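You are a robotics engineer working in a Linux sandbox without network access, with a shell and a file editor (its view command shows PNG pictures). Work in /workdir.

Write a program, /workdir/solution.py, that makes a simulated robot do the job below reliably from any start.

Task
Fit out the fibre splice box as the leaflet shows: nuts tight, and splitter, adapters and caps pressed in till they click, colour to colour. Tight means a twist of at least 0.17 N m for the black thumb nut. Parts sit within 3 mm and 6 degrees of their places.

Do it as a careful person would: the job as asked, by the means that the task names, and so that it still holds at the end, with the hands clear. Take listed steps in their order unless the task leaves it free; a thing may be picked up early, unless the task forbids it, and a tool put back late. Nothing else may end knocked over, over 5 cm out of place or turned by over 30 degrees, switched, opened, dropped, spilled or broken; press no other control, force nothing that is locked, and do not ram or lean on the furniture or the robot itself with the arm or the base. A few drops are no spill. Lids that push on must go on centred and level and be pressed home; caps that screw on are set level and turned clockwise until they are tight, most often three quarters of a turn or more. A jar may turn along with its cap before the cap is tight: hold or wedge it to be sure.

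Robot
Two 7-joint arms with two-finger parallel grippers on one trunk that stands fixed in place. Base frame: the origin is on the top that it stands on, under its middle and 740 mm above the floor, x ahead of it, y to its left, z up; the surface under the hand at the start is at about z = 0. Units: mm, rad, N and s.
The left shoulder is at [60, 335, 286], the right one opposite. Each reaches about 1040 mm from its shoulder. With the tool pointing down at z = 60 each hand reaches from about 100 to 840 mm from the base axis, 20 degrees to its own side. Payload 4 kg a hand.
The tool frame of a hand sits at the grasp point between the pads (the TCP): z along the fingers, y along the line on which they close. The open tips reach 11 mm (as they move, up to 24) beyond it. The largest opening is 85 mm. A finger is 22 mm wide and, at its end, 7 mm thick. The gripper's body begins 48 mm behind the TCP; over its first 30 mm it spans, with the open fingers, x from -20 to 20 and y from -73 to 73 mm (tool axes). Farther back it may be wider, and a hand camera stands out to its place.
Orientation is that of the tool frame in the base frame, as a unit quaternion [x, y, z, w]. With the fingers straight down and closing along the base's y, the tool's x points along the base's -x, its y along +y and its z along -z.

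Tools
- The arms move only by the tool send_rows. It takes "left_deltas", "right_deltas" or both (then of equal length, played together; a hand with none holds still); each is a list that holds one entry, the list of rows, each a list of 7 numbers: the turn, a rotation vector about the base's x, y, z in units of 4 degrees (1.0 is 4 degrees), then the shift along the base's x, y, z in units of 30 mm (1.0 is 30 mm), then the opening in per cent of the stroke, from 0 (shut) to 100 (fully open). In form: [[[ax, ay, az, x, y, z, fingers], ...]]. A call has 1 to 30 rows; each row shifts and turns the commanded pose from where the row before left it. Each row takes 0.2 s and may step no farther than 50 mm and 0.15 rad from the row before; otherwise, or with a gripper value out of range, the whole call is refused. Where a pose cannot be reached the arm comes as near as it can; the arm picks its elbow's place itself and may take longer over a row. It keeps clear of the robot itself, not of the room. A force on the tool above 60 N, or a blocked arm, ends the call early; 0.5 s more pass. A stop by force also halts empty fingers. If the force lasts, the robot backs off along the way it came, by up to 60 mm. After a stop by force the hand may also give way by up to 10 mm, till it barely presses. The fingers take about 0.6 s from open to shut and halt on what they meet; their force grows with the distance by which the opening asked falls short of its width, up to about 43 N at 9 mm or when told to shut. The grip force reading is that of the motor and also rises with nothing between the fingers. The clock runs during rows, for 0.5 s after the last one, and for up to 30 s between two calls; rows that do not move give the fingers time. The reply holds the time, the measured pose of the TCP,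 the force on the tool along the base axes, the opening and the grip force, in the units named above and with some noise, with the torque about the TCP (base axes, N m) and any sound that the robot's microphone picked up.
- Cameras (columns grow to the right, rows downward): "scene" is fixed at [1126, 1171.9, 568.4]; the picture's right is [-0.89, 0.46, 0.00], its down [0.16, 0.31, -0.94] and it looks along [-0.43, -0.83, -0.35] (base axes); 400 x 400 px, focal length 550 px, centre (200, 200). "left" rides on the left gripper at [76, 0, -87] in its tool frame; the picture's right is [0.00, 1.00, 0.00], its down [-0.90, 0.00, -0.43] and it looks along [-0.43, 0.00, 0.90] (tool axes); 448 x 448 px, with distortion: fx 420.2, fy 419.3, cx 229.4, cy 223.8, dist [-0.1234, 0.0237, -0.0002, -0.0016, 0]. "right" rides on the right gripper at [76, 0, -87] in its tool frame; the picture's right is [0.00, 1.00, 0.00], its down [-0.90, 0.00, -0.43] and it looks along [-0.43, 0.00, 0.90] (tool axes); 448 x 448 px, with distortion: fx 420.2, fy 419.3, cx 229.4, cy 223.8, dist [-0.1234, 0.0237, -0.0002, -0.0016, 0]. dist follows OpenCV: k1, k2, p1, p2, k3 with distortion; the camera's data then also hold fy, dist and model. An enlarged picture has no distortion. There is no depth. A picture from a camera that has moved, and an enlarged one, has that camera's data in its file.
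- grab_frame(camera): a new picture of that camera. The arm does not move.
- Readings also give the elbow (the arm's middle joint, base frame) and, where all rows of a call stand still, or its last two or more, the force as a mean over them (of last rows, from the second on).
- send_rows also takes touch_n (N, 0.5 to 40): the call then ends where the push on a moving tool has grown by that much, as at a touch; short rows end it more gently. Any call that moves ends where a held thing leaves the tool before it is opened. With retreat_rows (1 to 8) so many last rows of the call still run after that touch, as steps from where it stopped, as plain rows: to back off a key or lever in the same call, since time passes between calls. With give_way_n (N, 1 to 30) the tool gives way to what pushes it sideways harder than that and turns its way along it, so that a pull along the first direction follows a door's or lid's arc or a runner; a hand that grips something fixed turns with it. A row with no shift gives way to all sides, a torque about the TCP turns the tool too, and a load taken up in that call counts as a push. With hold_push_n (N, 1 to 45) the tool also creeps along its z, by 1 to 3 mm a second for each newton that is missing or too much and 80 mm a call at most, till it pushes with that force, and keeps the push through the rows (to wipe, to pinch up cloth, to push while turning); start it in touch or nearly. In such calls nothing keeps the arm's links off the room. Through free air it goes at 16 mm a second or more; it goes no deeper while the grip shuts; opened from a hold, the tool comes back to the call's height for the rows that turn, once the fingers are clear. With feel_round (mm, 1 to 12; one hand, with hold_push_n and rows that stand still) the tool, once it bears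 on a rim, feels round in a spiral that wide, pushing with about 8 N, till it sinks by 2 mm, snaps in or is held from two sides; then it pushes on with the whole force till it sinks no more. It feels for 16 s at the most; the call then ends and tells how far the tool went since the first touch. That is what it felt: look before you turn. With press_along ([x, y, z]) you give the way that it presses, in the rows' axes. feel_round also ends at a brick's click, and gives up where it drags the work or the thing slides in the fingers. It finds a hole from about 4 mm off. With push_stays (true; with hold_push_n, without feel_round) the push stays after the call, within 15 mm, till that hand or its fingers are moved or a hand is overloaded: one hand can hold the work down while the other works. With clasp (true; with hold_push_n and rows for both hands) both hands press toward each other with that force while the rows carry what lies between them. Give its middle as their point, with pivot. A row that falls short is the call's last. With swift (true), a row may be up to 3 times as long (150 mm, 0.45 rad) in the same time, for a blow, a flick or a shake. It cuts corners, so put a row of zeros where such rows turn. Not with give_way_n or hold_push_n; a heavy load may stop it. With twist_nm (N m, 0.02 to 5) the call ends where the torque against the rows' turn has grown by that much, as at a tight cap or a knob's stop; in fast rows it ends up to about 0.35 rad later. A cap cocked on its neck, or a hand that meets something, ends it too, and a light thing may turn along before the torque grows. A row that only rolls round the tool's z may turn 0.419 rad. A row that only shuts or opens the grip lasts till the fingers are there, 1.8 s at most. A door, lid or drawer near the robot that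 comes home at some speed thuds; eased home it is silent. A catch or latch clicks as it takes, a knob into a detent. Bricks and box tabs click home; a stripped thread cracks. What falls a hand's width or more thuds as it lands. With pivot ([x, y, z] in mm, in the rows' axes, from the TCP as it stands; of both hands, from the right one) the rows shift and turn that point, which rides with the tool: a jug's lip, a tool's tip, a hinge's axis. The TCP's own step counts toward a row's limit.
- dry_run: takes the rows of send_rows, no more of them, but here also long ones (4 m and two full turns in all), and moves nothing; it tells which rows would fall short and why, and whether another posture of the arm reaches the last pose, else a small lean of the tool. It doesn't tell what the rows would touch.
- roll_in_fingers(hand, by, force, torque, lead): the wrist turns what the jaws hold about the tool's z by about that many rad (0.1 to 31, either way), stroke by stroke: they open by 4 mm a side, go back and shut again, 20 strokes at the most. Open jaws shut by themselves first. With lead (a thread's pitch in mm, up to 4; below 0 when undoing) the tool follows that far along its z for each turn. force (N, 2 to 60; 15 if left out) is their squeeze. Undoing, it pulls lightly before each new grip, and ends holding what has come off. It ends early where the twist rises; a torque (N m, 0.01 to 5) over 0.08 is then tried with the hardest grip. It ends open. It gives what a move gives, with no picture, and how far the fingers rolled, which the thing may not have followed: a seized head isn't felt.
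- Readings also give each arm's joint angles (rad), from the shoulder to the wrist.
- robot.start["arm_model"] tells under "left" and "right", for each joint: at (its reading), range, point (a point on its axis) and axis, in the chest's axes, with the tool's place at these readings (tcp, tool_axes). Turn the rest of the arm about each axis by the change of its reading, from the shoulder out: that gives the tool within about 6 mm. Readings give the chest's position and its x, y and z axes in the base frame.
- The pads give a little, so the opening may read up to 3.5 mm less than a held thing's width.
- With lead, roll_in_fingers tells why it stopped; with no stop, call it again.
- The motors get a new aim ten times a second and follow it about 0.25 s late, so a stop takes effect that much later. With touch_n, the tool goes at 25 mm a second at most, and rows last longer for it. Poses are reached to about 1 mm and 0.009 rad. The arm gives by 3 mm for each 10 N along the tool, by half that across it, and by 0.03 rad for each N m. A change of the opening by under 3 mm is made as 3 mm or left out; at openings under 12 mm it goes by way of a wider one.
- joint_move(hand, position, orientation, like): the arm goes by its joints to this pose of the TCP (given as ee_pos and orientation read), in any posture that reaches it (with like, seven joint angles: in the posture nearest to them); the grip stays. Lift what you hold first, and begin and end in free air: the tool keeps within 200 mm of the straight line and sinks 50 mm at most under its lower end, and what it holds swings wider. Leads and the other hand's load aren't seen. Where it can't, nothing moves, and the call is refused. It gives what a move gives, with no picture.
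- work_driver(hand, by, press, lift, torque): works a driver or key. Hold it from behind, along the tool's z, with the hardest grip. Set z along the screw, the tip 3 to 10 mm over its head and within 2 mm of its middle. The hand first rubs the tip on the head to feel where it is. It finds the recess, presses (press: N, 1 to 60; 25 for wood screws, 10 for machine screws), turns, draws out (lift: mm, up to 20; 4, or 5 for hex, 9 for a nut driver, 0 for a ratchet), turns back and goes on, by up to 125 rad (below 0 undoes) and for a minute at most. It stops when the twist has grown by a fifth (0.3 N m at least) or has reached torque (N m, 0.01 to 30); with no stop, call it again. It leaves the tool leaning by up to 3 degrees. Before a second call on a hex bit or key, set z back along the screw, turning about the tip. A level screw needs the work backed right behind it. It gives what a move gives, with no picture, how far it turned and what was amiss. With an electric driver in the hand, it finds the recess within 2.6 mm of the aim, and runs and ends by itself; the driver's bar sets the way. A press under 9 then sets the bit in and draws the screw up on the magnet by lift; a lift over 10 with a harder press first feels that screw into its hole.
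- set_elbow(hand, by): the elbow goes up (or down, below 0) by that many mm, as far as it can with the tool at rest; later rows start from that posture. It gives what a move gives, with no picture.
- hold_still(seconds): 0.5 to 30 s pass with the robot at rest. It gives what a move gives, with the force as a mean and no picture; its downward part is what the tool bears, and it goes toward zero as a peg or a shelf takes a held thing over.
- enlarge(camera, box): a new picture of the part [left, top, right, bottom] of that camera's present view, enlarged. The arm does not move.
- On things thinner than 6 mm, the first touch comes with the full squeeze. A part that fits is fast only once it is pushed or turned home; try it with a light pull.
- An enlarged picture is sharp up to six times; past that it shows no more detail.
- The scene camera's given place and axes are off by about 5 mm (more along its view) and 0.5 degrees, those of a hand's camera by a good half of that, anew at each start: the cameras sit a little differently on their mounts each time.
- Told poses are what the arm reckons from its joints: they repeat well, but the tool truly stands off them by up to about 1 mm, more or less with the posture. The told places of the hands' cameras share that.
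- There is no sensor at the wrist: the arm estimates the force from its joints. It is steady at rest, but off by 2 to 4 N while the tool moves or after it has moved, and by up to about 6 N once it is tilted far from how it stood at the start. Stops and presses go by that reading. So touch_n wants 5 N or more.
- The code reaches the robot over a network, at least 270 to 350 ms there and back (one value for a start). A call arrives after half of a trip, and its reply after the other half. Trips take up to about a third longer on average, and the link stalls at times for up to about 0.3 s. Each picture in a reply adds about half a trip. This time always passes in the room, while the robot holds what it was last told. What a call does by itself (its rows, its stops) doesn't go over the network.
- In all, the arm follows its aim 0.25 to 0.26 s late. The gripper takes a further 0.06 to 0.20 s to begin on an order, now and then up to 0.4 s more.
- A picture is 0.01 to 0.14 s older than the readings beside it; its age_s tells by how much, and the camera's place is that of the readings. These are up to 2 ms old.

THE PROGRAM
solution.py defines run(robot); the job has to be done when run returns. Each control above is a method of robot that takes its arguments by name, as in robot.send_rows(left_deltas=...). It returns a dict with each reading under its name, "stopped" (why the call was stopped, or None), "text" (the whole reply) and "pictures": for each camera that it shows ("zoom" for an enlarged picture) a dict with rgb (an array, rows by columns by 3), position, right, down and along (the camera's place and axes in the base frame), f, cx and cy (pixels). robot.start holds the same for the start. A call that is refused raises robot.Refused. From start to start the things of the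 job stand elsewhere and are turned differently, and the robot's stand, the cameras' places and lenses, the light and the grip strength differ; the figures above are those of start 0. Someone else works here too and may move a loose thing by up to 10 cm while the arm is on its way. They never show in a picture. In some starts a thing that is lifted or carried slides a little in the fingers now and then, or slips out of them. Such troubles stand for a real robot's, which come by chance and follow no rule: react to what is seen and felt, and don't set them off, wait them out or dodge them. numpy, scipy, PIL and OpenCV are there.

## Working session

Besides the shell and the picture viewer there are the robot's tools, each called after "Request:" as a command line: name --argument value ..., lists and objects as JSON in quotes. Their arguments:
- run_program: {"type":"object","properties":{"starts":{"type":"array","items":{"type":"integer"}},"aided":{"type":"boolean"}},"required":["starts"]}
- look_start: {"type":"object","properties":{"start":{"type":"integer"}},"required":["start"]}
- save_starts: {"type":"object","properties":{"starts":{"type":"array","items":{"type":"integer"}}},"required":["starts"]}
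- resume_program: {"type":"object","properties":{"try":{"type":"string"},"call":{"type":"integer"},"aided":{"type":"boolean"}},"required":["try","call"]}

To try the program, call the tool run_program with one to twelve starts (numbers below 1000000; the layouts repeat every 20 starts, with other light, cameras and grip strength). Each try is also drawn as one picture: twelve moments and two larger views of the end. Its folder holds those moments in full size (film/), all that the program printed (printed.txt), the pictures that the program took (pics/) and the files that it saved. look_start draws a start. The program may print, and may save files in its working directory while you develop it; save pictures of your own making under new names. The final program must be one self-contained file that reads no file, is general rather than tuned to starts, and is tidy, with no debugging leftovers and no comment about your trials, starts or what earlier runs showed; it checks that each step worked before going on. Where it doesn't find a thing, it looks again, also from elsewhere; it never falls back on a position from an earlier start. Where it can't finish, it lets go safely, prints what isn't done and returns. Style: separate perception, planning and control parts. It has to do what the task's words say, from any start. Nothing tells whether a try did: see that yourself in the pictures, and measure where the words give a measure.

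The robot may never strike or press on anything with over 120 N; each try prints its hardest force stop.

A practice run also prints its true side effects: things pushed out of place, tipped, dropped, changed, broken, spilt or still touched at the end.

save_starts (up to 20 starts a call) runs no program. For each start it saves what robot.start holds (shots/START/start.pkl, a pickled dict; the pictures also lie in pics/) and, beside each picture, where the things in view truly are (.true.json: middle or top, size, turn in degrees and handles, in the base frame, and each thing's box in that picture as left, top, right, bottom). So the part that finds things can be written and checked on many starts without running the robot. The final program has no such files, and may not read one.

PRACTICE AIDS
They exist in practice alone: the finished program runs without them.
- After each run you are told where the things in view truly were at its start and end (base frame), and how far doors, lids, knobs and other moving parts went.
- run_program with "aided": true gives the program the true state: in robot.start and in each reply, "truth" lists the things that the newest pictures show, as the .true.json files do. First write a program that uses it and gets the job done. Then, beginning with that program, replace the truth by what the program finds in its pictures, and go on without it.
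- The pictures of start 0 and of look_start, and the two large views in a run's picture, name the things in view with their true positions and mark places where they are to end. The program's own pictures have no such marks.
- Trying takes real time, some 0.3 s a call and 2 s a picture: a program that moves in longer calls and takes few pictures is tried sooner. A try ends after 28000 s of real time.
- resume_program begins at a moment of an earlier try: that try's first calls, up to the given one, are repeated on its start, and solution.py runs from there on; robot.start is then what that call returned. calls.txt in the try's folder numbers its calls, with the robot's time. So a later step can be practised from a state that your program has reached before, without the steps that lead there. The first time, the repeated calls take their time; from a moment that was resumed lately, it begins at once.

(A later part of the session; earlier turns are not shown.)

```bash
cd /workdir && cat src/00_head.py src/10_shapes.py
```

```text
"""Fits out the fibre splice box as its leaflet shows, with two arms and their hand cameras.

The file has five parts: geometry, shapes, perception, planning and control. `run` is at its end.
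Lengths are in mm, and poses are 4 x 4 matrices in the base frame unless a name says otherwise.
"""
import heapq
import itertools
import math
from dataclasses import dataclass, field, replace
from functools import cached_property, lru_cache, partial

import cv2
import numpy as np
from scipy.optimize import least_squares
from scipy.spatial import ConvexHull, cKDTree
from scipy.spatial.transform import Rotation

HANDS = ("left", "right")


# ======================================================================================
# Geometry
# ======================================================================================

def frame(rotation=None, origin=(0, 0, 0)):
    pose = np.eye(4)
    if rotation is not None:
        pose[:3, :3] = rotation
    pose[:3, 3] = origin
    return pose


def shift(x, y, z):
    return frame(origin=(x, y, z))


def turn(axis, degrees):
    return frame(Rotation.from_euler(axis, degrees, degrees=True).as_matrix())


def twist(vector):
    """The pose for a shift (first three numbers) and a rotation vector (last three)."""
    return frame(cv2.Rodrigues(np.array(vector[3:], float))[0], vector[:3])


def untwist(pose):
    return np.r_[pose[:3, 3], Rotation.from_matrix(pose[:3, :3]).as_rotvec()]


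def inverse(pose):
    return frame(pose[:3, :3].T, -pose[:3, :3].T @ pose[:3, 3])


def apply(pose, points):
    return np.asarray(points, float) @ pose[:3, :3].T + pose[:3, 3]


def unit(vectors):
    return vectors / np.maximum(np.linalg.norm(vectors, axis=-1, keepdims=True), 1e-9)


def heading(vector):
    return math.degrees(math.atan2(vector[1], vector[0]))


def angle_between(a, b):
    return math.degrees(math.acos(np.clip(np.dot(unit(np.asarray(a, float)), unit(np.asarray(b, float))), -1, 1)))


def distance(a, b):
    return float(np.linalg.norm(a[:3, 3] - b[:3, 3]))


def raised(pose, height):
    return shift(0, 0, height) @ pose


def at_height(pose, height):
    return raised(pose, height - pose[2, 3])


def fingers_down(x, y, z, yaw):
    """The tool pose with the fingers straight down and the camera looking towards `yaw`."""
    return shift(x, y, z) @ turn("z", yaw) @ turn("y", 180)



# ======================================================================================
# Shapes: the box, its parts, the fixtures on the table and the gripper
# ======================================================================================

@dataclass(eq=False)
class Solid:
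    """A convex piece of a shape."""
    colour: str
    corners: np.ndarray

    @cached_property
    def planes(self):
        return np.unique(ConvexHull(self.corners).equations.round(4), axis=0)

    @cached_property
    def bounds(self):
        return self.corners.min(axis=0), self.corners.max(axis=0)

    def depth(self, points):
        """About how far the points lie outside the piece; below zero they lie inside."""
        return (points @ self.planes[:, :3].T + self.planes[:, 3]).max(axis=1)

    def hides(self, eye, points):
        """Which of the points the piece covers when they are seen from `eye`."""
        normals, offsets = self.planes[:, :3], self.planes[:, 3] + 0.15
        slope = (points - eye) @ normals.T
        slope[np.abs(slope) < 1e-9] = 1e-9
        crossing = -(normals @ eye + offsets) / slope
        enter = np.where(slope < 0, crossing, 0).max(axis=1)
        leave = np.where(slope > 0, crossing, 1).min(axis=1)
        return enter < leave


@dataclass(eq=False)
class Mark:
    """A line on a face. `contrast` is 1 where its inner side is the brighter, -1 where the darker, else 0."""
    points: np.ndarray
    tangents: np.ndarray
    contrast: int = 0


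@dataclass(eq=False)
class Shape:
    name: str
    solids: list
    marks: list = field(default_factory=list)
    traced: bool = True     # whether the outlines of the solids show as edges in a picture
    rests: tuple = ()       # the turns in which it can lie on the table, the usual one first
    round: bool = False     # whether it looks the same however it is turned about its z
    face: tuple = None      # the colour and the points of what tells its top from its underside

    @property
    def kind(self):
        return self.name.split()[-1]

    @cached_property
    def corners(self):
        return np.vstack([solid.corners for solid in self.solids])

    @cached_property
    def radius(self):
        return float(np.linalg.norm(self.corners, axis=1).max())

    @cached_property
    def skin(self):
        """Points that cover the surface."""
        step, found = np.clip(self.radius / 30, 3, 8), [self.corners]
        for solid in self.solids:
            axes = [np.linspace(a + 0.1, b - 0.1, int((b - a) / step) + 2) for a, b in zip(*solid.bounds)]
            grid = np.stack(np.meshgrid(*axes), axis=-1).reshape(-1, 3)
            depth = solid.depth(grid)
            found.append(grid[(depth < 0) & (depth > -0.7 * step)])
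        return np.vstack(found)


@dataclass(eq=False)
class Thing:
    """A shape at a pose."""
    shape: Shape
    pose: np.ndarray

    def at(self, pose):
        return Thing(self.shape, pose)


def lowest(thing):
    return apply(thing.pose, thing.shape.corners)[:, 2].min()


def circle(radius, x, y, z, contrast=0, count=32):
    angle = np.arange(count) * 2 * math.pi / count
    cos, sin = np.cos(angle), np.sin(angle)
    return Mark(np.c_[x + radius * cos, y + radius * sin, np.full(count, z)], np.c_[-sin, cos, 0 * cos], contrast)


def rectangle(half_x, half_y, x, y, z, contrast=0, step=5):
    corners = np.array([(x + a * half_x, y + b * half_y, z) for a, b in ((-1, -1), (1, -1), (1, 1), (-1, 1))])
    points, tangents = [], []
    for start, end in zip(corners, np.roll(corners, -1, axis=0)):
        count = max(3, int(np.linalg.norm(end - start) / step))
        points.append(np.linspace(start, end, count + 2)[1:-1])
        tangents.append(np.tile(unit(end - start), (count, 1)))
    return Mark(np.vstack(points), np.vstack(tangents), contrast)


def cuboid(half_x, half_y, half_z):
    """The long and the short edges of a block about the origin."""
    faces = [rectangle(half_x, half_y, 0, 0, z, step=2) for z in (-half_z, half_z)]
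    heights = np.linspace(-half_z, half_z, 9)[1:-1]
    posts = np.array(list(itertools.product(span(half_x), span(half_y), heights)))
    return [*faces, Mark(posts, np.tile((0.0, 0.0, 1.0), (len(posts), 1)))]


def cylinder(colour, radius, low, high, bevel=0.5, at=(0, 0)):
    rims = ((radius - bevel, low), (radius, low + bevel), (radius, high - bevel), (radius - bevel, high))
    return Solid(colour, np.vstack([circle(r, *at, z).points for r, z in rims]))


def block(colour, xs, ys, zs, bevel=0.0):
    corners = np.array(list(itertools.product(xs, ys, zs)), float)
    if not bevel:
        return Solid(colour, corners)
    inward = np.sign(corners.mean(axis=0) - corners) * bevel
    return Solid(colour, np.vstack([corners + inward * (1 - axis) for axis in np.eye(3)]))


def lattice(half_x, half_y, z):
    return np.array([(x, y, z) for x in range(-half_x, half_x + 1) for y in range(-half_y, half_y + 1)])


def span(half, middle=0.0):
    return middle - half, middle + half


UPRIGHT, UPSIDE_DOWN, ON_SIDE, ON_END = np.eye(4), turn("y", 180), turn("x", 90), turn("y", 90)

# Places in the box, whose origin is the middle of its underside and whose x runs along its length.
PORTS = {"blue": (-72, -64), "green": (-24, -64), "red": (24, -64), "yellow": (72, -64)}
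FLOOR = 6
PANEL_TOP = 26
STUDS = ((-64, 52), (64, 52))
STUD_TOP = 69
STACK = (0, 52)
PEG = (-60, -12)
CRADLE = (40, -12)
NOTCHES = ((-128, -20), (128, -20))
HOLES = [circle(4.8, x, 0, 2, count=20) for x, _ in STUDS]


def box_shape():
    solids = [block("grey", span(130), span(95), (0, FLOOR)), block("white", span(94), (-84, -44), (4, PANEL_TOP)),
              block("white", span(34.2, CRADLE[0]), span(11.2, CRADLE[1]), (4, 11)), cylinder("metal", 5, 4, 24, 1.5, PEG)]
    marks = [rectangle(130, 95, 0, 0, 18.8, -1, 8), rectangle(94, 20, 0, -64, PANEL_TOP, 1, 8),
             rectangle(34.15, 11.11, *CRADLE, 11, 1), rectangle(30.28, 7.27, *CRADLE, 11, -1), circle(3.54, *PEG, 24, 1, 12)]
    for side, stud, notch in zip((-1, 1), STUDS, NOTCHES):
        solids += [block("grey", span(130), span(2, 93 * side), (0, 20), 1.2),
                   block("grey", span(2, notch[0]), (-95, notch[1] - 8), (0, 20), 1.2),
                   block("grey", span(2, notch[0]), (notch[1] + 8, 95), (0, 20), 1.2),
                   block("metal", span(9, stud[0]), span(24, stud[1]), (4, 20)), cylinder("metal", 4, 20, STUD_TOP, 1, stud)]
        marks += [circle(3.03, *stud, STUD_TOP, 1, 12), rectangle(8.64, 23.62, *stud, 20, 1, 7)]
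    for colour, port in PORTS.items():
        solids += [cylinder(paint, radius, PANEL_TOP - 1, PANEL_TOP, 0.1, port) for paint, radius in ((colour, 16.4), ("black", 8.4))]
        marks += [circle(16.42, *port, PANEL_TOP), circle(8.43, *port, PANEL_TOP, -1, 16)]
    return Shape("box", solids, marks, traced=False)


def cassette_shape(colour):
    solids = [block(colour, span(75), span(28), (-6, 2))]
    solids += [block(colour, span(75), span(2, y), (-6, 6), 0.5) for y in (-26, 26)]
    loops = [circle(radius, x, 0, 2, contrast) for x in span(37.25) for radius, contrast in ((18.1, 1), (16.8, -1))]
    return Shape(f"{colour} cassette", solids, HOLES + loops, rests=(UPRIGHT, UPSIDE_DOWN), face=("splices", lattice(14, 17, 4)))


def adapter_shape(colour):
    solids = [cylinder(colour, 12.28, -6, 6, 1), cylinder("metal", 8, -18, -5, 1.5), cylinder("metal", 7, 5, 17, 1)]
    return Shape(f"{colour} adapter", solids, rests=(ON_SIDE, UPRIGHT, UPSIDE_DOWN), round=True)


def cap_shape(colour):
    return Shape(f"{colour} cap", [cylinder(colour, 10.5, -8.5, 8.5, 0.7)], rests=(UPRIGHT, ON_SIDE), round=True)


BOX = box_shape()
CASSETTES = {colour: cassette_shape(colour) for colour in ("blue", "orange", "green")}
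ADAPTERS = {colour: adapter_shape(colour) for colour in PORTS}
CAPS = {colour: cap_shape(colour) for colour in PORTS}
COVER = Shape("cover", [block("white", span(75), span(28), (-2, 2)), block("white", span(25), span(6), (2, 16), 1)], HOLES, rests=(UPRIGHT,))
NUT = Shape("thumb nut", [cylinder("black", 12, -7, 7, 0.6)], [circle(11.4, 0, 0, 7)], rests=(UPRIGHT, ON_SIDE), round=True)
DRUM = Shape("drum", [cylinder("black", 22, 10, 13, 0.3), cylinder("black", 22, -13, -10, 0.3), cylinder("winding", 20, -10, 10)],
             [circle(5.4, 0, 0, 13, count=20)], rests=(UPRIGHT, ON_SIDE), round=True)
SPLITTER = Shape("splitter", [block("metal", span(30), span(7), span(10), 0.7), block("orange", span(17), span(5.2), (9.8, 10.1))],
                 cuboid(29.8, 6.8, 9.8), traced=False, rests=(ON_SIDE, UPRIGHT, UPSIDE_DOWN), face=("orange", lattice(15, 4, 10.1)))
GROMMET = Shape("grommet", [block("black", span(2.5, x), span(12), span(13), 1.2) for x in (-5, 5)]
                + [block("black", span(4), span(7.4), (-13, 11), 1)], rests=(UPRIGHT, ON_END, ON_SIDE))
RACK = Shape("rack", [block("white", span(110), span(17), (0, 4))]
             + [cylinder("white", 13, 4, 16, at=(x, 0)) for x in (-90, -30, 30, 90)]
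             + [block("metal", span(7.5, x), span(7.5), (0, 6)) for x in (-117.5, 117.5)])
BOARD = Shape("leaflet", [Solid("white", np.array([(x, y, z) for x, z in ((0, 0), (-152, 275), (-200, 0)) for y in span(210)]))])


def finger_reach(gap):
    """How far the finger tips reach beyond the TCP at this opening."""
    return 11 + math.sqrt(56.8 ** 2 - (gap / 2 - 5.4) ** 2) - 43.2


@lru_cache(maxsize=None)
def gripper_shape(gap):
    """The hand in the tool frame at a whole number of mm of opening, with its camera and wrist."""
    tip, half = finger_reach(gap), gap / 2
    solids = [block("black", span(20), span(max(60, half + 31)), (-78, -47)), cylinder("black", 39, -130, -78),
              cylinder("grey", 50, -330, -130), block("black", (-57, -30), span(25), (-124, -74)),
              block("black", (61, 102), span(15), (-122, -76)), block("black", (30, 82), span(47), (-166, -122))]
    for side in (-1, 1):
        for width, thickness, low, high in ((11, 8, tip - 8, tip), (11, 14, tip - 38, tip - 7), (20, 31, -50, tip - 37)):
            solids.append(block("black", span(width), (side * half, side * (half + thickness)), (low, high)))
    return Shape("gripper", solids)
```

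```bash
cd /workdir && sed -n 1,300p src/20_perception.py
```

```text
# ======================================================================================
# Perception
# ======================================================================================

LABELS = ("table", "white", "grey", "black", "blue", "green", "red", "yellow", "orange", "hidden")
TABLE, WHITE, GREY, BLACK, HIDDEN = (LABELS.index(name) for name in ("table", "white", "grey", "black", "hidden"))

# Hues as the logarithms of red over green and blue over green, counted from those of the table.
HUES = {"table": (0, 0), "grey": (-0.02, 0.15), "blue": (-0.45, 0.8), "green": (-0.85, -0.35), "red": (0.95, 0.1),
        "yellow": (0, -0.85), "orange": (0.42, -0.38)}

# How well each label of a pixel agrees with the colour of a solid.
AGREEMENT = {"white": {"white": 1, "grey": 0.6}, "black": {"black": 1, "grey": 0.5}, "grey": {"grey": 1, "black": 1},
             "metal": {"white": 1, "grey": 1, "black": 0.5, "table": 0.3}, "winding": {"yellow": 1, "orange": 1, "black": 0.8},
             "splices": {"white": 1, "grey": 1, "black": 1, "table": 1},
             "orange": {"orange": 1, "red": 0.7}, "blue": {"blue": 1}, "green": {"green": 1}, "red": {"red": 1}, "yellow": {"yellow": 1}}


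def label_weights(colour):
    return np.array([AGREEMENT[colour].get(label, 0) for label in LABELS])


@dataclass(eq=False)
class Camera:
    """What is learnt about a hand's camera while working: its mount, and how the table looks to it."""
    correction: np.ndarray = field(default_factory=lambda: np.eye(4))
    table_hue: tuple = (0, 0)


class View:
    """An undistorted picture, with the camera's pose and the gripper that shows in it."""

    def __init__(self, picture, camera, gripper):
        axes = np.array([picture["right"], picture["down"], picture["along"]]).T
        self.told = frame(Rotation.from_matrix(axes).as_matrix(), picture["position"])
        self.focal, self.centre = picture["f"], np.array([picture["cx"], picture["cy"]]) - 0.5
        self.rgb = picture["rgb"].astype(np.float32)
        self.size = np.array(self.rgb.shape[1::-1])
        self.camera, self.gripper = camera, gripper

    @property
    def pose(self):
        return self.told @ self.camera.correction

    def project(self, points):
        local = apply(inverse(self.pose), points)
        return local[..., :2] / np.maximum(local[..., 2:], 1) * self.focal + self.centre

    def cast(self, pixels, height):
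        """The points at this height that show at the pixels."""
        pose = self.pose
        rays = (pixels - self.centre) / self.focal @ pose[:3, :2].T + pose[:3, 2]
        return pose[:3, 3] + rays * (height - pose[2, 3]) / np.minimum(rays[..., 2:], -0.05)

    def scale(self, point):
        """Pixels for each mm at a point."""
        return self.focal / max(apply(inverse(self.pose), point)[2], 1)

    def within(self, pixels, margin=0):
        return np.all((pixels >= margin) & (pixels <= self.size - 1 - margin), axis=-1)

    def paint(self, canvas, corners, value, origin=(0, 0), zoom=1):
        """Fills the outline of a convex piece on a canvas that starts at the pixel `origin`."""
        pixels = np.clip((self.project(corners) - origin) * zoom, -2e4, 2e4)
        cv2.fillConvexPoly(canvas, cv2.convexHull((pixels * 16).round().astype(np.int32)), value, shift=4)

    def cover(self, things):
        """The pixels that these things take up."""
        canvas, pose = np.zeros(self.rgb.shape[:2], np.uint8), self.pose
        for thing in things:
            for solid in thing.shape.solids:
                corners = apply(thing.pose, solid.corners)
                if ((corners - pose[:3, 3]) @ pose[:3, 2]).min() > 20:
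                    self.paint(canvas, corners, 1)
        return canvas

    def sample(self, image, points, outside=0):
        pixels = self.project(points)
        column, row = np.moveaxis(np.clip(pixels.round(), 0, self.size - 1).astype(int), -1, 0)
        return np.where(self.within(pixels), image[row, column], outside)

    @cached_property
    def tones(self):
        """Brightness and hue of each pixel."""
        red, green, blue = np.moveaxis(np.log(cv2.GaussianBlur(self.rgb, (0, 0), 0.8) + 12), -1, 0)
        return (red + green + blue) / 3, np.dstack([red - green, blue - green])

    @property
    def labels(self):
        return self._labels(tuple(self.camera.table_hue))

    @lru_cache(maxsize=32)
    def _labels(self, table_hue):
        brightness, hue = self.tones
        gaps = [np.linalg.norm(hue - np.add(table_hue, offset).astype(np.float32), axis=2) for offset in HUES.values()]
        labels = np.array([LABELS.index(name) for name in HUES], np.uint8)[np.argmin(gaps, axis=0)]
        bare = brightness[gaps[0] < 0.05]
        brightness = brightness - (np.median(bare) if bare.size > 2000 else np.percentile(brightness, 90))
        plain = (labels == GREY) | (labels == TABLE)
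        labels[(labels == GREY) & (brightness > -0.05)] = WHITE
        labels[plain & (brightness < -0.65)] = BLACK
        labels[self.cover([self.gripper]) > 0] = HIDDEN
        return labels


# ---- Fitting a shape to the edges in pictures ----

def outline(view, thing, others=()):
    """The points, tangents and contrasts of the thing's edges that the view shows."""
    parts = [(apply(thing.pose, mark.points), mark.tangents @ thing.pose[:3, :3].T, np.full(len(mark.points), mark.contrast))
             for mark in thing.shape.marks]
    for solid in thing.shape.solids if thing.shape.traced else ():
        corners = apply(thing.pose, solid.corners)
        pixels = view.project(corners)
        ring = cv2.convexHull(pixels.astype(np.float32), returnPoints=False)[:, 0]
        lengths = np.linalg.norm(pixels[np.roll(ring, -1)] - pixels[ring], axis=1)
        reached = np.r_[0, np.cumsum(lengths)]
        stops = np.linspace(0, reached[-1], int(np.clip(reached[-1] / 5, 12, 120)), endpoint=False)
        side = np.searchsorted(reached, stops, side="right") - 1
        starts, steps = corners[ring[side]], corners[np.roll(ring, -1)[side]] - corners[ring[side]]
        parts.append((starts + steps * ((stops - reached[side]) / lengths[side])[:, None], unit(steps), np.zeros(len(stops))))
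    points, tangents, contrasts = (np.concatenate(column) for column in zip(*parts))
    shown, eye = view.within(view.project(points), 4), view.pose[:3, 3]
    for cover in (thing, view.gripper, *others):
        local = inverse(cover.pose)
        for solid in cover.shape.solids:
            if solid.depth(apply(local, [eye]))[0] > 0:
                shown[shown] = ~solid.hides(apply(local, eye), apply(local, points[shown]))
    return points[shown], tangents[shown], contrasts[shown]


def match_edges(view, thing, others, reach):
    """Looks across the thing's outline for edges, up to `reach` mm away.

    Gives the outline's points, the pixels that each gains for each mm that it moves, and the
    distance in pixels to its edge, which is NaN where there is none."""
    points, tangents, contrasts = outline(view, thing, others)
    if len(points) < 3:
        return np.zeros((0, 3)), np.zeros((0, 3)), np.zeros(0)
    pixels = view.project(points)
    along = unit(view.project(points + 0.1 * tangents) - pixels)
    across = along[:, ::-1] * (1, -1)
    gains = np.stack([((view.project(points + 0.1 * axis) - pixels) * across).sum(axis=1) / 0.1 for axis in np.eye(3)], axis=1)
    reach = max(2, round(reach * view.scale(points.mean(axis=0))))
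    steps = np.arange(-reach - 1.5, reach + 1.6, 0.5)
    profile = 0
    for aside in (-1.5, 0, 1.5):
        grid = ((pixels + aside * along)[:, None] + steps[:, None] * across[:, None]).astype(np.float32)
        profile += cv2.remap(view.rgb, grid, None, cv2.INTER_CUBIC, borderMode=cv2.BORDER_REPLICATE) / 3
    change, steps = profile[:, 4:] - profile[:, :-4], steps[2:-2]
    strength = np.linalg.norm(change, axis=2) * (change.sum(axis=2) * contrasts[:, None] >= 0)
    peaks = (strength[:, 1:-1] >= strength[:, 2:]) & (strength[:, 1:-1] > strength[:, :-2])
    merit = np.sqrt(strength[:, 1:-1]) * peaks * np.exp(-0.5 * (steps[1:-1] / reach) ** 2)
    best, rows = merit.argmax(axis=1) + 1, np.arange(len(points))
    before, peak, after = (strength[rows, best + k] for k in (-1, 0, 1))
    offsets = steps[best] + np.clip(0.25 * (before - after) / np.minimum(before - 2 * peak + after, -1e-6), -0.5, 0.5)
    return points, gains, np.where((peak > 12) & peaks.any(axis=1), offsets, np.nan)


def slack(shifts, turns):
    """How far a pose may be off along and about three axes, from mm and degrees."""
    return np.r_[shifts, np.radians(turns)]


ON_TABLE = slack((10, 10, 0.3), (0.15, 0.15, 20))
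LOOSE = slack((10, 10, 10), (20, 20, 20))


def fit(views, thing, allowed, axes=np.eye(3), others=(), reaches=(3, 2, 1.2, 0.7, 0.4)):
    """Moves the thing on to the edges in the views, as `allowed` along and about the given axes.

    Gives the moved thing and the share of its outline that has an edge under it."""
    pivot, state = frame(axes, thing.pose[:3, 3]), np.zeros(6)
    local, support = inverse(pivot) @ thing.pose, 0.0
    for reach in reaches:
        matches = [match_edges(view, thing, others, reach) for view in views]
        points, gains, offsets = (np.concatenate(column) for column in zip(*matches))
        found = ~np.isnan(offsets)
        if found.sum() < 8:
            return thing, 0.0
        gains, offsets = gains[found] @ axes, offsets[found]
        levers = np.c_[gains, np.cross((points[found] - thing.pose[:3, 3]) @ axes, gains)]
        scale = np.median(np.linalg.norm(gains, axis=1))
        spread, trust = max(0.4, 0.35 * reach * scale), min(1, 40 / len(offsets))
        step = np.zeros(6)
        for _ in range(6):
            weights = trust / (spread ** 2 + (offsets - levers @ step) ** 2) ** 2 * spread ** 2
            step = np.linalg.solve((levers.T * weights) @ levers + np.diag(allowed ** -2),
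                                   (levers.T * weights) @ offsets - state / allowed ** 2)
        state += step
        thing = thing.at(pivot @ twist(state) @ local)
        support = np.sum(np.abs(offsets - levers @ step) < max(0.8, 0.25 * scale)) / len(found)
    return thing, float(support)


def sweep(view, thing, extents, step, axes=np.eye(3), others=(), keep=1):
    """Tries the thing over a grid of moves along and about the axes, and gives those with most edges under them."""
    points, tangents, contrasts = outline(view, thing, others)
    if len(points) < 8:
        return [thing]
    pivot = frame(axes, thing.pose[:3, 3])
    steps = np.r_[[step] * 3, [step / thing.shape.radius] * 3]
    moves = np.array(list(itertools.product(*[np.arange(-round(a / b), round(a / b) + 1) * b for a, b in zip(extents, steps)])))
    poses = np.array([pivot @ twist(move) @ inverse(pivot) for move in moves])
    some = np.s_[::max(1, len(points) // 200)]
    pixels, ahead = (view.project(np.einsum("kij,nj->kni", poses[:, :3, :3], p[some]) + poses[:, None, :3, 3])
                     for p in (points, points + 0.1 * tangents))
    blur = max(1.0, 0.3 * step * view.scale(points.mean(axis=0)))
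    image, across = cv2.GaussianBlur(view.rgb, (0, 0), blur), 1.5 * blur * unit(ahead - pixels)[..., ::-1] * (1, -1)
    outer, inner = (cv2.remap(image, (pixels + side * across).astype(np.float32), None, cv2.INTER_LINEAR,
                              borderMode=cv2.BORDER_REPLICATE) for side in (1, -1))
    strength = np.linalg.norm(outer - inner, axis=2) * ((outer - inner).sum(axis=2) * contrasts[some] >= 0)
    merit, found = np.sqrt(strength).mean(axis=1), []
    for _ in range(keep):
        best = merit.argmax()
        found.append(thing.at(poses[best] @ thing.pose))
        merit[np.abs((moves - moves[best]) / steps).max(axis=1) < 1.5] = 0
    return found


# ---- Finding the box, and learning the cameras from it ----

def blobs(mask, least):
    """The middle, area and number of each patch in a mask, and the picture of these numbers."""
    count, numbers, stats, middles = cv2.connectedComponentsWithStats(mask.astype(np.uint8))
    return [(middles[k], stats[k, cv2.CC_STAT_AREA], k) for k in range(1, count) if stats[k, cv2.CC_STAT_AREA] >= least], numbers


def find_box(views, contents=()):
    """Finds the box by the coloured rings of its panel, or gives None. `contents` are in the box's frame."""
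    best, best_support = None, 0.45
    for view in views:
        rings = []
        for colour, port in PORTS.items():
            for middle, area, _ in blobs(view.labels == LABELS.index(colour), 60)[0]:
                point = view.cast(middle, PANEL_TOP)
                if 350 < area / view.scale(point) ** 2 < 1600:
                    rings.append((np.array(port), point[:2]))
        tried = []
        for (port_a, ring_a), (port_b, ring_b) in itertools.combinations(rings, 2):
            apart = np.linalg.norm(port_b - port_a)
            if apart == 0 or abs(np.linalg.norm(ring_b - ring_a) - apart) > 3 + 0.06 * apart:
                continue
            yaw = heading(ring_b - ring_a) - heading(port_b - port_a)
            pose = shift(*(ring_a + ring_b) / 2, 0) @ turn("z", yaw) @ shift(*-(port_a + port_b) / 2, 0)
            if any(distance(pose, other) < 4 for other in tried):
                continue
            tried.append(pose)
            others = [item.at(pose @ item.pose) for item in contents]
            box = sweep(view, Thing(BOX, pose), slack((8, 8, 0), (0, 0, 4)), 2, others=others)[0]
            box, support = fit([view], box, slack((10, 10, 5), (0.4, 0.4, 5)), others=others)
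            if support > best_support:
                best, best_support = box, support
    return best and best.at(levelled(best.pose))


def levelled(pose):
    return shift(*pose[:2, 3], 0) @ turn("z", heading(pose[:3, 0]))


def table_hue(views):
    """The commonest hue in front of the robot, which is that of the table."""
    points = np.array([(x, y, 0) for x in range(300, 700, 10) for y in range(-400, 400, 10)])
    hues = np.concatenate([np.stack([view.sample(view.tones[1][..., k], points, np.nan) for k in (0, 1)], axis=1) for view in views])
    hues = hues[~np.isnan(hues[:, 0])]
    commonest = hues[cKDTree(hues).query_ball_point(hues, 0.04, return_length=True).argmax()]
    return tuple(np.median(hues[np.linalg.norm(hues - commonest, axis=1) < 0.1], axis=0))


def learn_mount(camera, views, box):
    """Sets the camera's mount from several views of the box; gives the box, or None."""
    seen = [fit([view], sweep(view, box, slack((18, 18, 8), (0, 0, 0)), 2)[0], slack((10, 10, 10), (1, 1, 2))) for view in views]
    seen = [(view, inverse(thing.pose) @ view.pose) for view, (thing, support) in zip(views, seen) if support > 0.5]
    if len(seen) < 2:
        return None
    wrist = shift(0, 40, 100)

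    def box_pose(values):
        return box.pose @ twist([values[6], values[7], 0, 0, 0, values[8]])

    def errors(values):
        gaps = [untwist(inverse(view.told @ twist(values[:6]) @ wrist) @ box_pose(values) @ in_box @ wrist) for view, in_box in seen]
        return np.r_[np.ravel(gaps / slack([0.5] * 3, [0.12] * 3)), values[:6] / slack([4] * 3, [0.3] * 3)]

    values = least_squares(errors, np.zeros(9), x_scale="jac").x
    camera.correction = twist(values[:6])
    return box.at(box_pose(values))


# ---- Finding the fixtures on a map of the table ----

class TableMap:
    """The labels of many views, laid out on the table's plane."""
    STEP = 3
    XS, YS = np.arange(-51, 950, STEP), np.arange(-700, 700, STEP)

    def __init__(self, views):
        points = np.stack([*np.meshgrid(self.XS, self.YS), np.zeros((len(self.YS), len(self.XS)))], axis=-1)
        labels = np.array([view.sample(view.labels, points, HIDDEN) for view in views])
```

```bash
cd /workdir && sed -n 300,600p src/20_perception.py
```

```text
        labels = np.array([view.sample(view.labels, points, HIDDEN) for view in views])
        seen = np.maximum((labels != HIDDEN).sum(axis=0), 1)
        self.bare = (labels == TABLE).sum(axis=0) / seen >= 0.3
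        self.top = cv2.morphologyEx(cv2.morphologyEx(self.bare.astype(np.uint8), cv2.MORPH_OPEN, np.ones((3, 3))),
                                    cv2.MORPH_CLOSE, np.ones((31, 31)))
        self.plain = np.isin(labels, (WHITE, GREY)).sum(axis=0) / seen * ~self.bare

    def cells(self, points):
        column = np.clip((points[..., 0] - self.XS[0]) / self.STEP, 0, len(self.XS) - 1).round().astype(int)
        row = np.clip((points[..., 1] - self.YS[0]) / self.STEP, 0, len(self.YS) - 1).round().astype(int)
        return row, column

    def bears(self, thing):
        """Whether the thing is over the table, with enough bare table around it to be lying there."""
        around = circle(thing.shape.radius + 6, *thing.pose[:3, 3]).points
        return thing.pose[0, 3] > self.XS[0] and self.top[self.cells(thing.pose[:3, 3])] and self.bare[self.cells(around)].mean() > 0.25

    def without(self, thing, image):
        image = image.astype(np.float32)
        row, column = self.cells(apply(thing.pose, thing.shape.corners))
        cv2.fillConvexPoly(image, cv2.convexHull(np.c_[column, row].astype(np.int32)), 0)
        return image

    def search(self, patches, yaws):
        """The pose at which the patches (image, xs, ys) are best filled, and the least filled one's share."""
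        best = (-1, None)
        half = int(max(math.hypot(max(np.abs(xs)), max(np.abs(ys))) for _, xs, ys in patches) / self.STEP) + 1
        grid = np.stack([*np.meshgrid(*[np.arange(-half, half + 1) * self.STEP] * 2), np.zeros((2 * half + 1,) * 2)], axis=-1)
        for yaw in yaws:
            x, y, _ = np.moveaxis(apply(turn("z", -yaw), grid), -1, 0)
            score = 1
            for image, xs, ys in patches:
                kernel = ((x >= xs[0]) & (x <= xs[1]) & (y >= ys[0]) & (y <= ys[1])).astype(np.float32)
                score = score * (0.1 + cv2.filter2D(image, -1, kernel / kernel.sum(), borderType=cv2.BORDER_CONSTANT))
            row, column = np.unravel_index(score.argmax(), score.shape)
            if score[row, column] > best[0]:
                best = (score[row, column], shift(self.XS[column], self.YS[row], 0) @ turn("z", yaw))
        return best[1], best[0] ** (1 / len(patches)) - 0.1


def find_board(table, box):
    """The leaflet's board: a long plain patch with bare table in front of it and at its ends."""
    plain, bare = table.without(box, table.plain), table.bare.astype(np.float32)
    patches = [(plain, (-25, 0), (-210, -100)), (plain, (-25, 0), (-100, 100)), (plain, (-25, 0), (100, 210)),
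               (bare, (0, 12), (-210, 0)), (bare, (0, 12), (0, 210)), (bare, (-10, 10), (212, 232)), (bare, (-10, 10), (-232, -212))]
    pose, share = table.search(patches, np.arange(-90, 90, 3))
    pose, share = table.search(patches, heading(pose[:3, 0]) + np.arange(-2, 2.1, 0.5))
    return Thing(BOARD, pose) if share > 0.45 else None


def find_rack(table, views, box, board):
    plain, bare = table.without(box, table.plain), table.bare.astype(np.float32)
    plain = table.without(board, plain) if board else plain
    patches = [(plain, xs, span(16)) for xs in ((-122, -75), (-75, 75), (75, 122))]
    patches += [(bare, span(110), (19, 28)), (bare, span(110), (-28, -19))]
    pose, share = table.search(patches, np.arange(0, 180, 3))
    return fit(views, Thing(RACK, pose), ON_TABLE, reaches=(5, 3, 2, 1))[0] if share > 0.5 else None


# ---- Finding the loose parts ----

def likeness(view, thing, patch=None, hidden=None):
    """How well the picture's colours agree with the thing, from 0 to 1.

    Pixels of the mask `patch` that the thing leaves uncovered count against it."""
    pixels = view.project(apply(thing.pose, thing.shape.corners))
    side = 1.5 * np.ptp(pixels, axis=0).max()
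    low, zoom = (pixels.min(axis=0) + pixels.max(axis=0) - side) / 2, 96 / side
    columns, rows = (low[:, None] + np.arange(96) / zoom).round().astype(int)
    window = np.ix_(np.clip(rows, 0, view.size[1] - 1), np.clip(columns, 0, view.size[0] - 1))
    labels = view.labels[window]
    shown = (labels != HIDDEN) & (window[0] == rows[:, None]) & (window[1] == columns)
    if hidden is not None:
        shown &= hidden[window] == 0
    canvas, eye = np.zeros(labels.shape, np.uint8), apply(inverse(thing.pose), view.pose[:3, 3])
    solids = sorted(thing.shape.solids, key=lambda solid: -solid.depth(eye[None])[0])
    for number, solid in enumerate(solids, 1):
        corners = apply(thing.pose, solid.corners)
        if solid.colour == "metal":     # its flanks mirror whatever is around them
            view.paint(canvas, corners, 255, low, zoom)
            corners = corners[corners[:, 2] >= corners[:, 2].max() - 0.15 * np.ptp(corners[:, 2])]
        view.paint(canvas, corners, number, low, zoom)
    shown &= canvas != 255
    canvas[canvas == 255] = 0
    weights = np.array([np.zeros(len(LABELS))] + [label_weights(solid.colour) for solid in solids])
    counted = (canvas > 0) if patch is None else (canvas > 0) | patch[window]
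    return float(weights[canvas, labels][shown].sum() / max((counted & shown).sum(), 0.75 * (canvas > 0).sum(), 1))


def resting(shape, rest):
    """The shape's pose when it lies that way on the table, over the origin."""
    return raised(rest, -lowest(Thing(shape, rest)))


def yaws_of(shape, rest, step):
    return (0,) if shape.round and abs(rest[2, 2]) > 0.9 else range(0, 360, step)


def plausibility(thing):
    """One for a part that lies as it usually does, and less for any other."""
    return 1 if thing.shape.rests[0][2, :3] @ thing.pose[2, :3] > 0.7 else 0.88


def key_mask(view, shape):
    """The pixels whose colour gives the shape away."""
    colour = shape.solids[0].colour
    names = {"metal": ("white", "grey", "orange"), "white": ("white", "grey")}.get(colour, (colour,))
    return np.isin(view.labels, [LABELS.index(name) for name in names])


def find_parts(view, shape, known):
    """Whatever might be this shape in the view, away from the known things, each with its merit."""
    hidden = cv2.dilate(view.cover(known), np.ones((3, 3)))
    patches, numbers = blobs(key_mask(view, shape) & (hidden == 0), 25)
    sides = np.sort(np.ptp(shape.corners if shape.solids[0].colour == "black" else shape.solids[0].corners, axis=0))
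    found = []
    for _, _, number in patches:
        patch = numbers == number
        hull = cv2.convexHull(cv2.findNonZero(patch.astype(np.uint8)))[:, 0]
        area = cv2.contourArea(hull) / view.scale(view.cast(hull.mean(axis=0), 10)) ** 2
        if not 0.4 * sides[0] * sides[1] < area < 2 * sides[1] * sides[2]:
            continue
        for rest in shape.rests:
            lying, yaws = resting(shape, rest), yaws_of(shape, rest, 6 if shape.radius > 50 else 15)
            moments = cv2.moments(view.cast(hull, 1.2 * lying[2, 3])[:, :2].astype(np.float32))
            x, y = moments["m10"] / moments["m00"], moments["m01"] / moments["m00"]
            guesses = [Thing(shape, shift(x, y, 0) @ turn("z", yaw) @ lying) for yaw in yaws]
            guess = max(guesses, key=lambda thing: likeness(view, thing, patch, hidden))
            if likeness(view, guess, patch, hidden) < 0.35:
                continue
            reach = min(8, 0.25 * shape.radius)
            guess = sweep(view, guess, slack((reach, reach, 0), (0, 0, 0 if len(yaws) == 1 else 5)), reach / 4, others=known)[0]
            thing, support = fit([view], guess, ON_TABLE, others=known, reaches=(2, 1.2, 0.7, 0.4))
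            found.append((likeness(view, thing, patch, hidden) * (0.6 + 0.4 * support) * plausibility(thing), thing))
    return found


def take_stock(views, table, wanted, known):
    """Finds the wanted shapes lying on the table; a shape that is wanted twice is listed twice."""
    sightings = [(merit, thing, view) for view in views for shape in dict.fromkeys(wanted)
                 for merit, thing in find_parts(view, shape, known) if table.bears(thing)]
    sightings.sort(key=lambda sighting: sighting[0])
    hidden = {view: view.cover([*known, view.gripper]) for view in views}
    rated = []
    for merit, thing, _ in sightings:
        agreeing = {view: other_merit for other_merit, other, view in sightings
                    if other.shape is thing.shape and distance(other.pose, thing.pose) < 14 and abs(other.pose[2, 3] - thing.pose[2, 3]) < 0.7}
        corners = apply(thing.pose, thing.shape.corners)
        clear = [view for view in views if not view.sample(hidden[view], corners, 1).any()] or list(agreeing)
        rated.append((sum(agreeing.get(view, 0) for view in clear) / (len(clear) + 0.2) + 0.05 * merit, thing, list(agreeing)))
    stock, wanted = [], list(wanted)
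    for merit, thing, seen_in in sorted(rated, key=lambda entry: -entry[0]):
        if merit > 0.3 and thing.shape in wanted and all(distance(thing.pose, other.pose) > 15 for other in stock):
            stock.append(fit(seen_in, thing, ON_TABLE, others=known, reaches=(3, 2, 1.5))[0])
            wanted.remove(thing.shape)
    return stock


def face_up(views, thing, others=()):
    """The thing itself, or the thing turned over if the views show its face on the other side."""
    def evidence(option):
        (colour, points), total = option.shape.face, 0
        for view in views:
            facing = unit(view.pose[:3, 3] - option.pose[:3, 3]) @ option.pose[:3, 2]
            labels = view.sample(np.where(view.cover(others), HIDDEN, view.labels), apply(option.pose, points), HIDDEN)
            if facing > 0.08 and (labels != HIDDEN).sum() > 20:
                total += facing * (label_weights(colour)[labels[labels != HIDDEN]].mean() - 0.2)
        return total

    return max((thing, thing.at(thing.pose @ UPSIDE_DOWN)), key=evidence) if thing.shape.face else thing


def look_alikes(thing):
    """The thing in its pose, and in those that are easily mistaken for it."""
    moves = {"adapter": [UPSIDE_DOWN], "splitter": [shift(4, 0, 0), shift(-4, 0, 0)]}.get(thing.shape.kind, [])
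    return [thing] + [thing.at(thing.pose @ move) for move in moves]


def recognise(views, expected, known):
    """The part as close views show it, about where it is expected, or None. It may have fallen on to something."""
    shape, place = expected.shape, expected.pose[:3, 3]
    sightings = [pair for view in views for pair in find_parts(view, shape, known)
                 if np.linalg.norm(pair[1].pose[:2, 3] - place[:2]) < 12 + 0.4 * shape.radius]
    best, best_merit = None, 0.45
    for _, sighting in sorted(sightings, key=lambda pair: -pair[0])[:4]:
        for guess in look_alikes(face_up(views, sighting)):
            thing, support = fit(views, guess, slack((10, 10, 0.7), (0.3, 0.3, 20)), others=known, reaches=(2, 1.2, 0.7, 0.4, 0.25))
            merit = np.mean([likeness(view, thing, key_mask(view, shape) & (view.cover(known) == 0)) for view in views])
            merit *= (0.5 + 0.5 * support) * plausibility(thing)
            if merit > best_merit:
                best, best_merit = face_up(views, thing), merit
    return best if best_merit > 0.7 or len(views) < 2 else find_fallen(views, shape, known, place, 20, best)


# ---- Finding a part that has fallen, in whatever pose ----

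class Leftover(View):
    """A view in which the known things are blanked out, so that only what lies on them or among them is left."""
    labels = None

    def __init__(self, view, known):
        labels, (brightness, _) = view.labels.copy(), view.tones
        floor, above = np.zeros(labels.shape, bool), np.zeros(labels.shape, bool)
        for thing in known:
            for solid in thing.shape.solids:
                area = cv2.dilate(view.cover([Thing(Shape("", [solid]), thing.pose)]), np.ones((3, 3))) > 0
                if solid is BOX.solids[0]:
                    floor = area
                else:
                    above |= area
                    labels[area & (label_weights(solid.colour)[view.labels] > 0)] = HIDDEN
        floor &= ~above & np.isin(labels, (TABLE, WHITE, GREY, BLACK))
        if floor.any():
            contrast = brightness[floor] - np.median(brightness[floor])
            labels[floor] = np.select([contrast < -0.22, contrast > 0.3], [BLACK, WHITE], TABLE)
        vars(self).update(vars(view), labels=labels)


def likely_places(views, masks, shape, place, reach):
    """Up to three points about a place at which all the masks show a patch of the shape's size."""
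    steps = np.arange(-reach, reach + 1, 4)
    points = np.stack(np.meshgrid(place[0] + steps, place[1] + steps, np.arange(6, 90, 4)), axis=-1).reshape(-1, 3)
    votes, size = 0, 0.4 * min(shape.radius, 50)
    for view, mask in zip(views, masks):
        middle, surround = (cv2.GaussianBlur(mask.astype(np.float32), (0, 0), k * size * view.scale(place)) for k in (1, 3))
        votes = votes + view.sample(middle - surround, points) / len(views)
    for _ in range(3):
        if votes.max() > 0.06:
            best = points[votes.argmax()]
            votes[np.linalg.norm(points[:, :2] - best[:2], axis=1) < 1.5 * shape.radius] = 0
            yield best


def climb(merit, thing, allowed, count):
    """Betters a thing's pose by ever smaller random steps."""
    best, steps = merit(thing), np.random.default_rng(0).normal(size=(count, 6)) * np.geomspace(1, 0.15, count)[:, None]
    for step in steps * allowed:
        pivot = shift(*thing.pose[:3, 3])
        moved = thing.at(pivot @ twist(step) @ inverse(pivot) @ thing.pose)
        if (value := merit(moved)) > best:
            thing, best = moved, value
    return thing


def find_fallen(views, shape, known, place, reach, rival=None):
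    """The part within reach of a place, from views that look at it from different sides, or else the rival guess."""
    views = [Leftover(view, known) for view in views]
    masks = [key_mask(view, shape) for view in views]

    def agreement(thing):
        return np.mean([likeness(view, thing, mask) for view, mask in zip(views, masks)])

    size, found = 0.2 * min(shape.radius, 40), []
    for point in likely_places(views, masks, shape, place, reach):
        guesses = []
        for rest in shape.rests:
            turned = [Thing(shape, shift(*point) @ turn("z", yaw) @ rest) for yaw in yaws_of(shape, rest, 15)]
            guesses.append(climb(agreement, max(turned, key=agreement), slack([size] * 3, (0, 0, 12)), 100))
        for level in (option for guess in guesses if agreement(guess) > 0.35 for option in look_alikes(face_up(views, guess))):
            leaning = climb(agreement, level, slack([0.6 * size] * 3, [12] * 3), 200)
            found += [(0.04, *fit(views, level, slack([3] * 3, (0.3, 0.3, 20)), others=known)),
                      (0.0, *fit(views, leaning, slack([3] * 3, [10] * 3), others=known))]
    found = [entry for entry in found if lowest(entry[1]) > -3]
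    if rival:
        found = [entry for entry in found if has_slid(rival, entry[1], 5)]
        found.append((0.08, *fit(views, rival, slack([0.1] * 3, [0.1] * 3), others=known, reaches=(0.4,))))
    merits = [bonus + agreement(thing) * (0.5 + 0.5 * support) for bonus, thing, support in found]
    return face_up(views, found[np.argmax(merits)][1]) if found and max(merits) > 0.45 else None


# ---- Checking a part in the fingers or on its seat ----

def fit_held(view, thing, tool):
    """The held part as the hand's own camera shows it, or None. One view cannot tell its depth along the fingers."""
    axes, fits = tool[:3, :3], []
    for aside in (0, 3, -3, 6, -6):
        guess = sweep(view, thing.at(shift(*aside * axes[:, 0]) @ thing.pose), slack((1.5, 2.5, 0), (0, 0, 1.5)), 0.5, axes)[0]
        fits.append(fit([view], guess, slack((1.5, 1, 0.4), (0.4, 2, 1)), axes, reaches=(1, 0.7, 0.4, 0.25)))
    matt = thing.shape.solids[0].colour != "metal"
    found, support = max(fits, key=lambda pair: pair[1] + matt * likeness(view, pair[0]) - 0.03 * distance(pair[0].pose, thing.pose))
    return face_up([view], found) if support > 0.35 else None


def has_slid(before, after, tolerance):
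    """Whether a part has moved by more than so many mm, or tipped by twice as many degrees."""
    tilt = angle_between(before.pose[:3, 2], after.pose[:3, 2])
    return distance(before.pose, after.pose) > tolerance or min(tilt, 180 - tilt) > 2 * tolerance


def is_on_seat(view, seated, others):
    thing, support = fit([view], seated, slack((0.7, 0.7, 1), (0.5, 0.5, 1)), others=others, reaches=(2, 1.2, 0.7, 0.4))
    return support > 0.4 and likeness(view, thing) > 0.62 and distance(thing.pose, seated.pose) < 2.5
```

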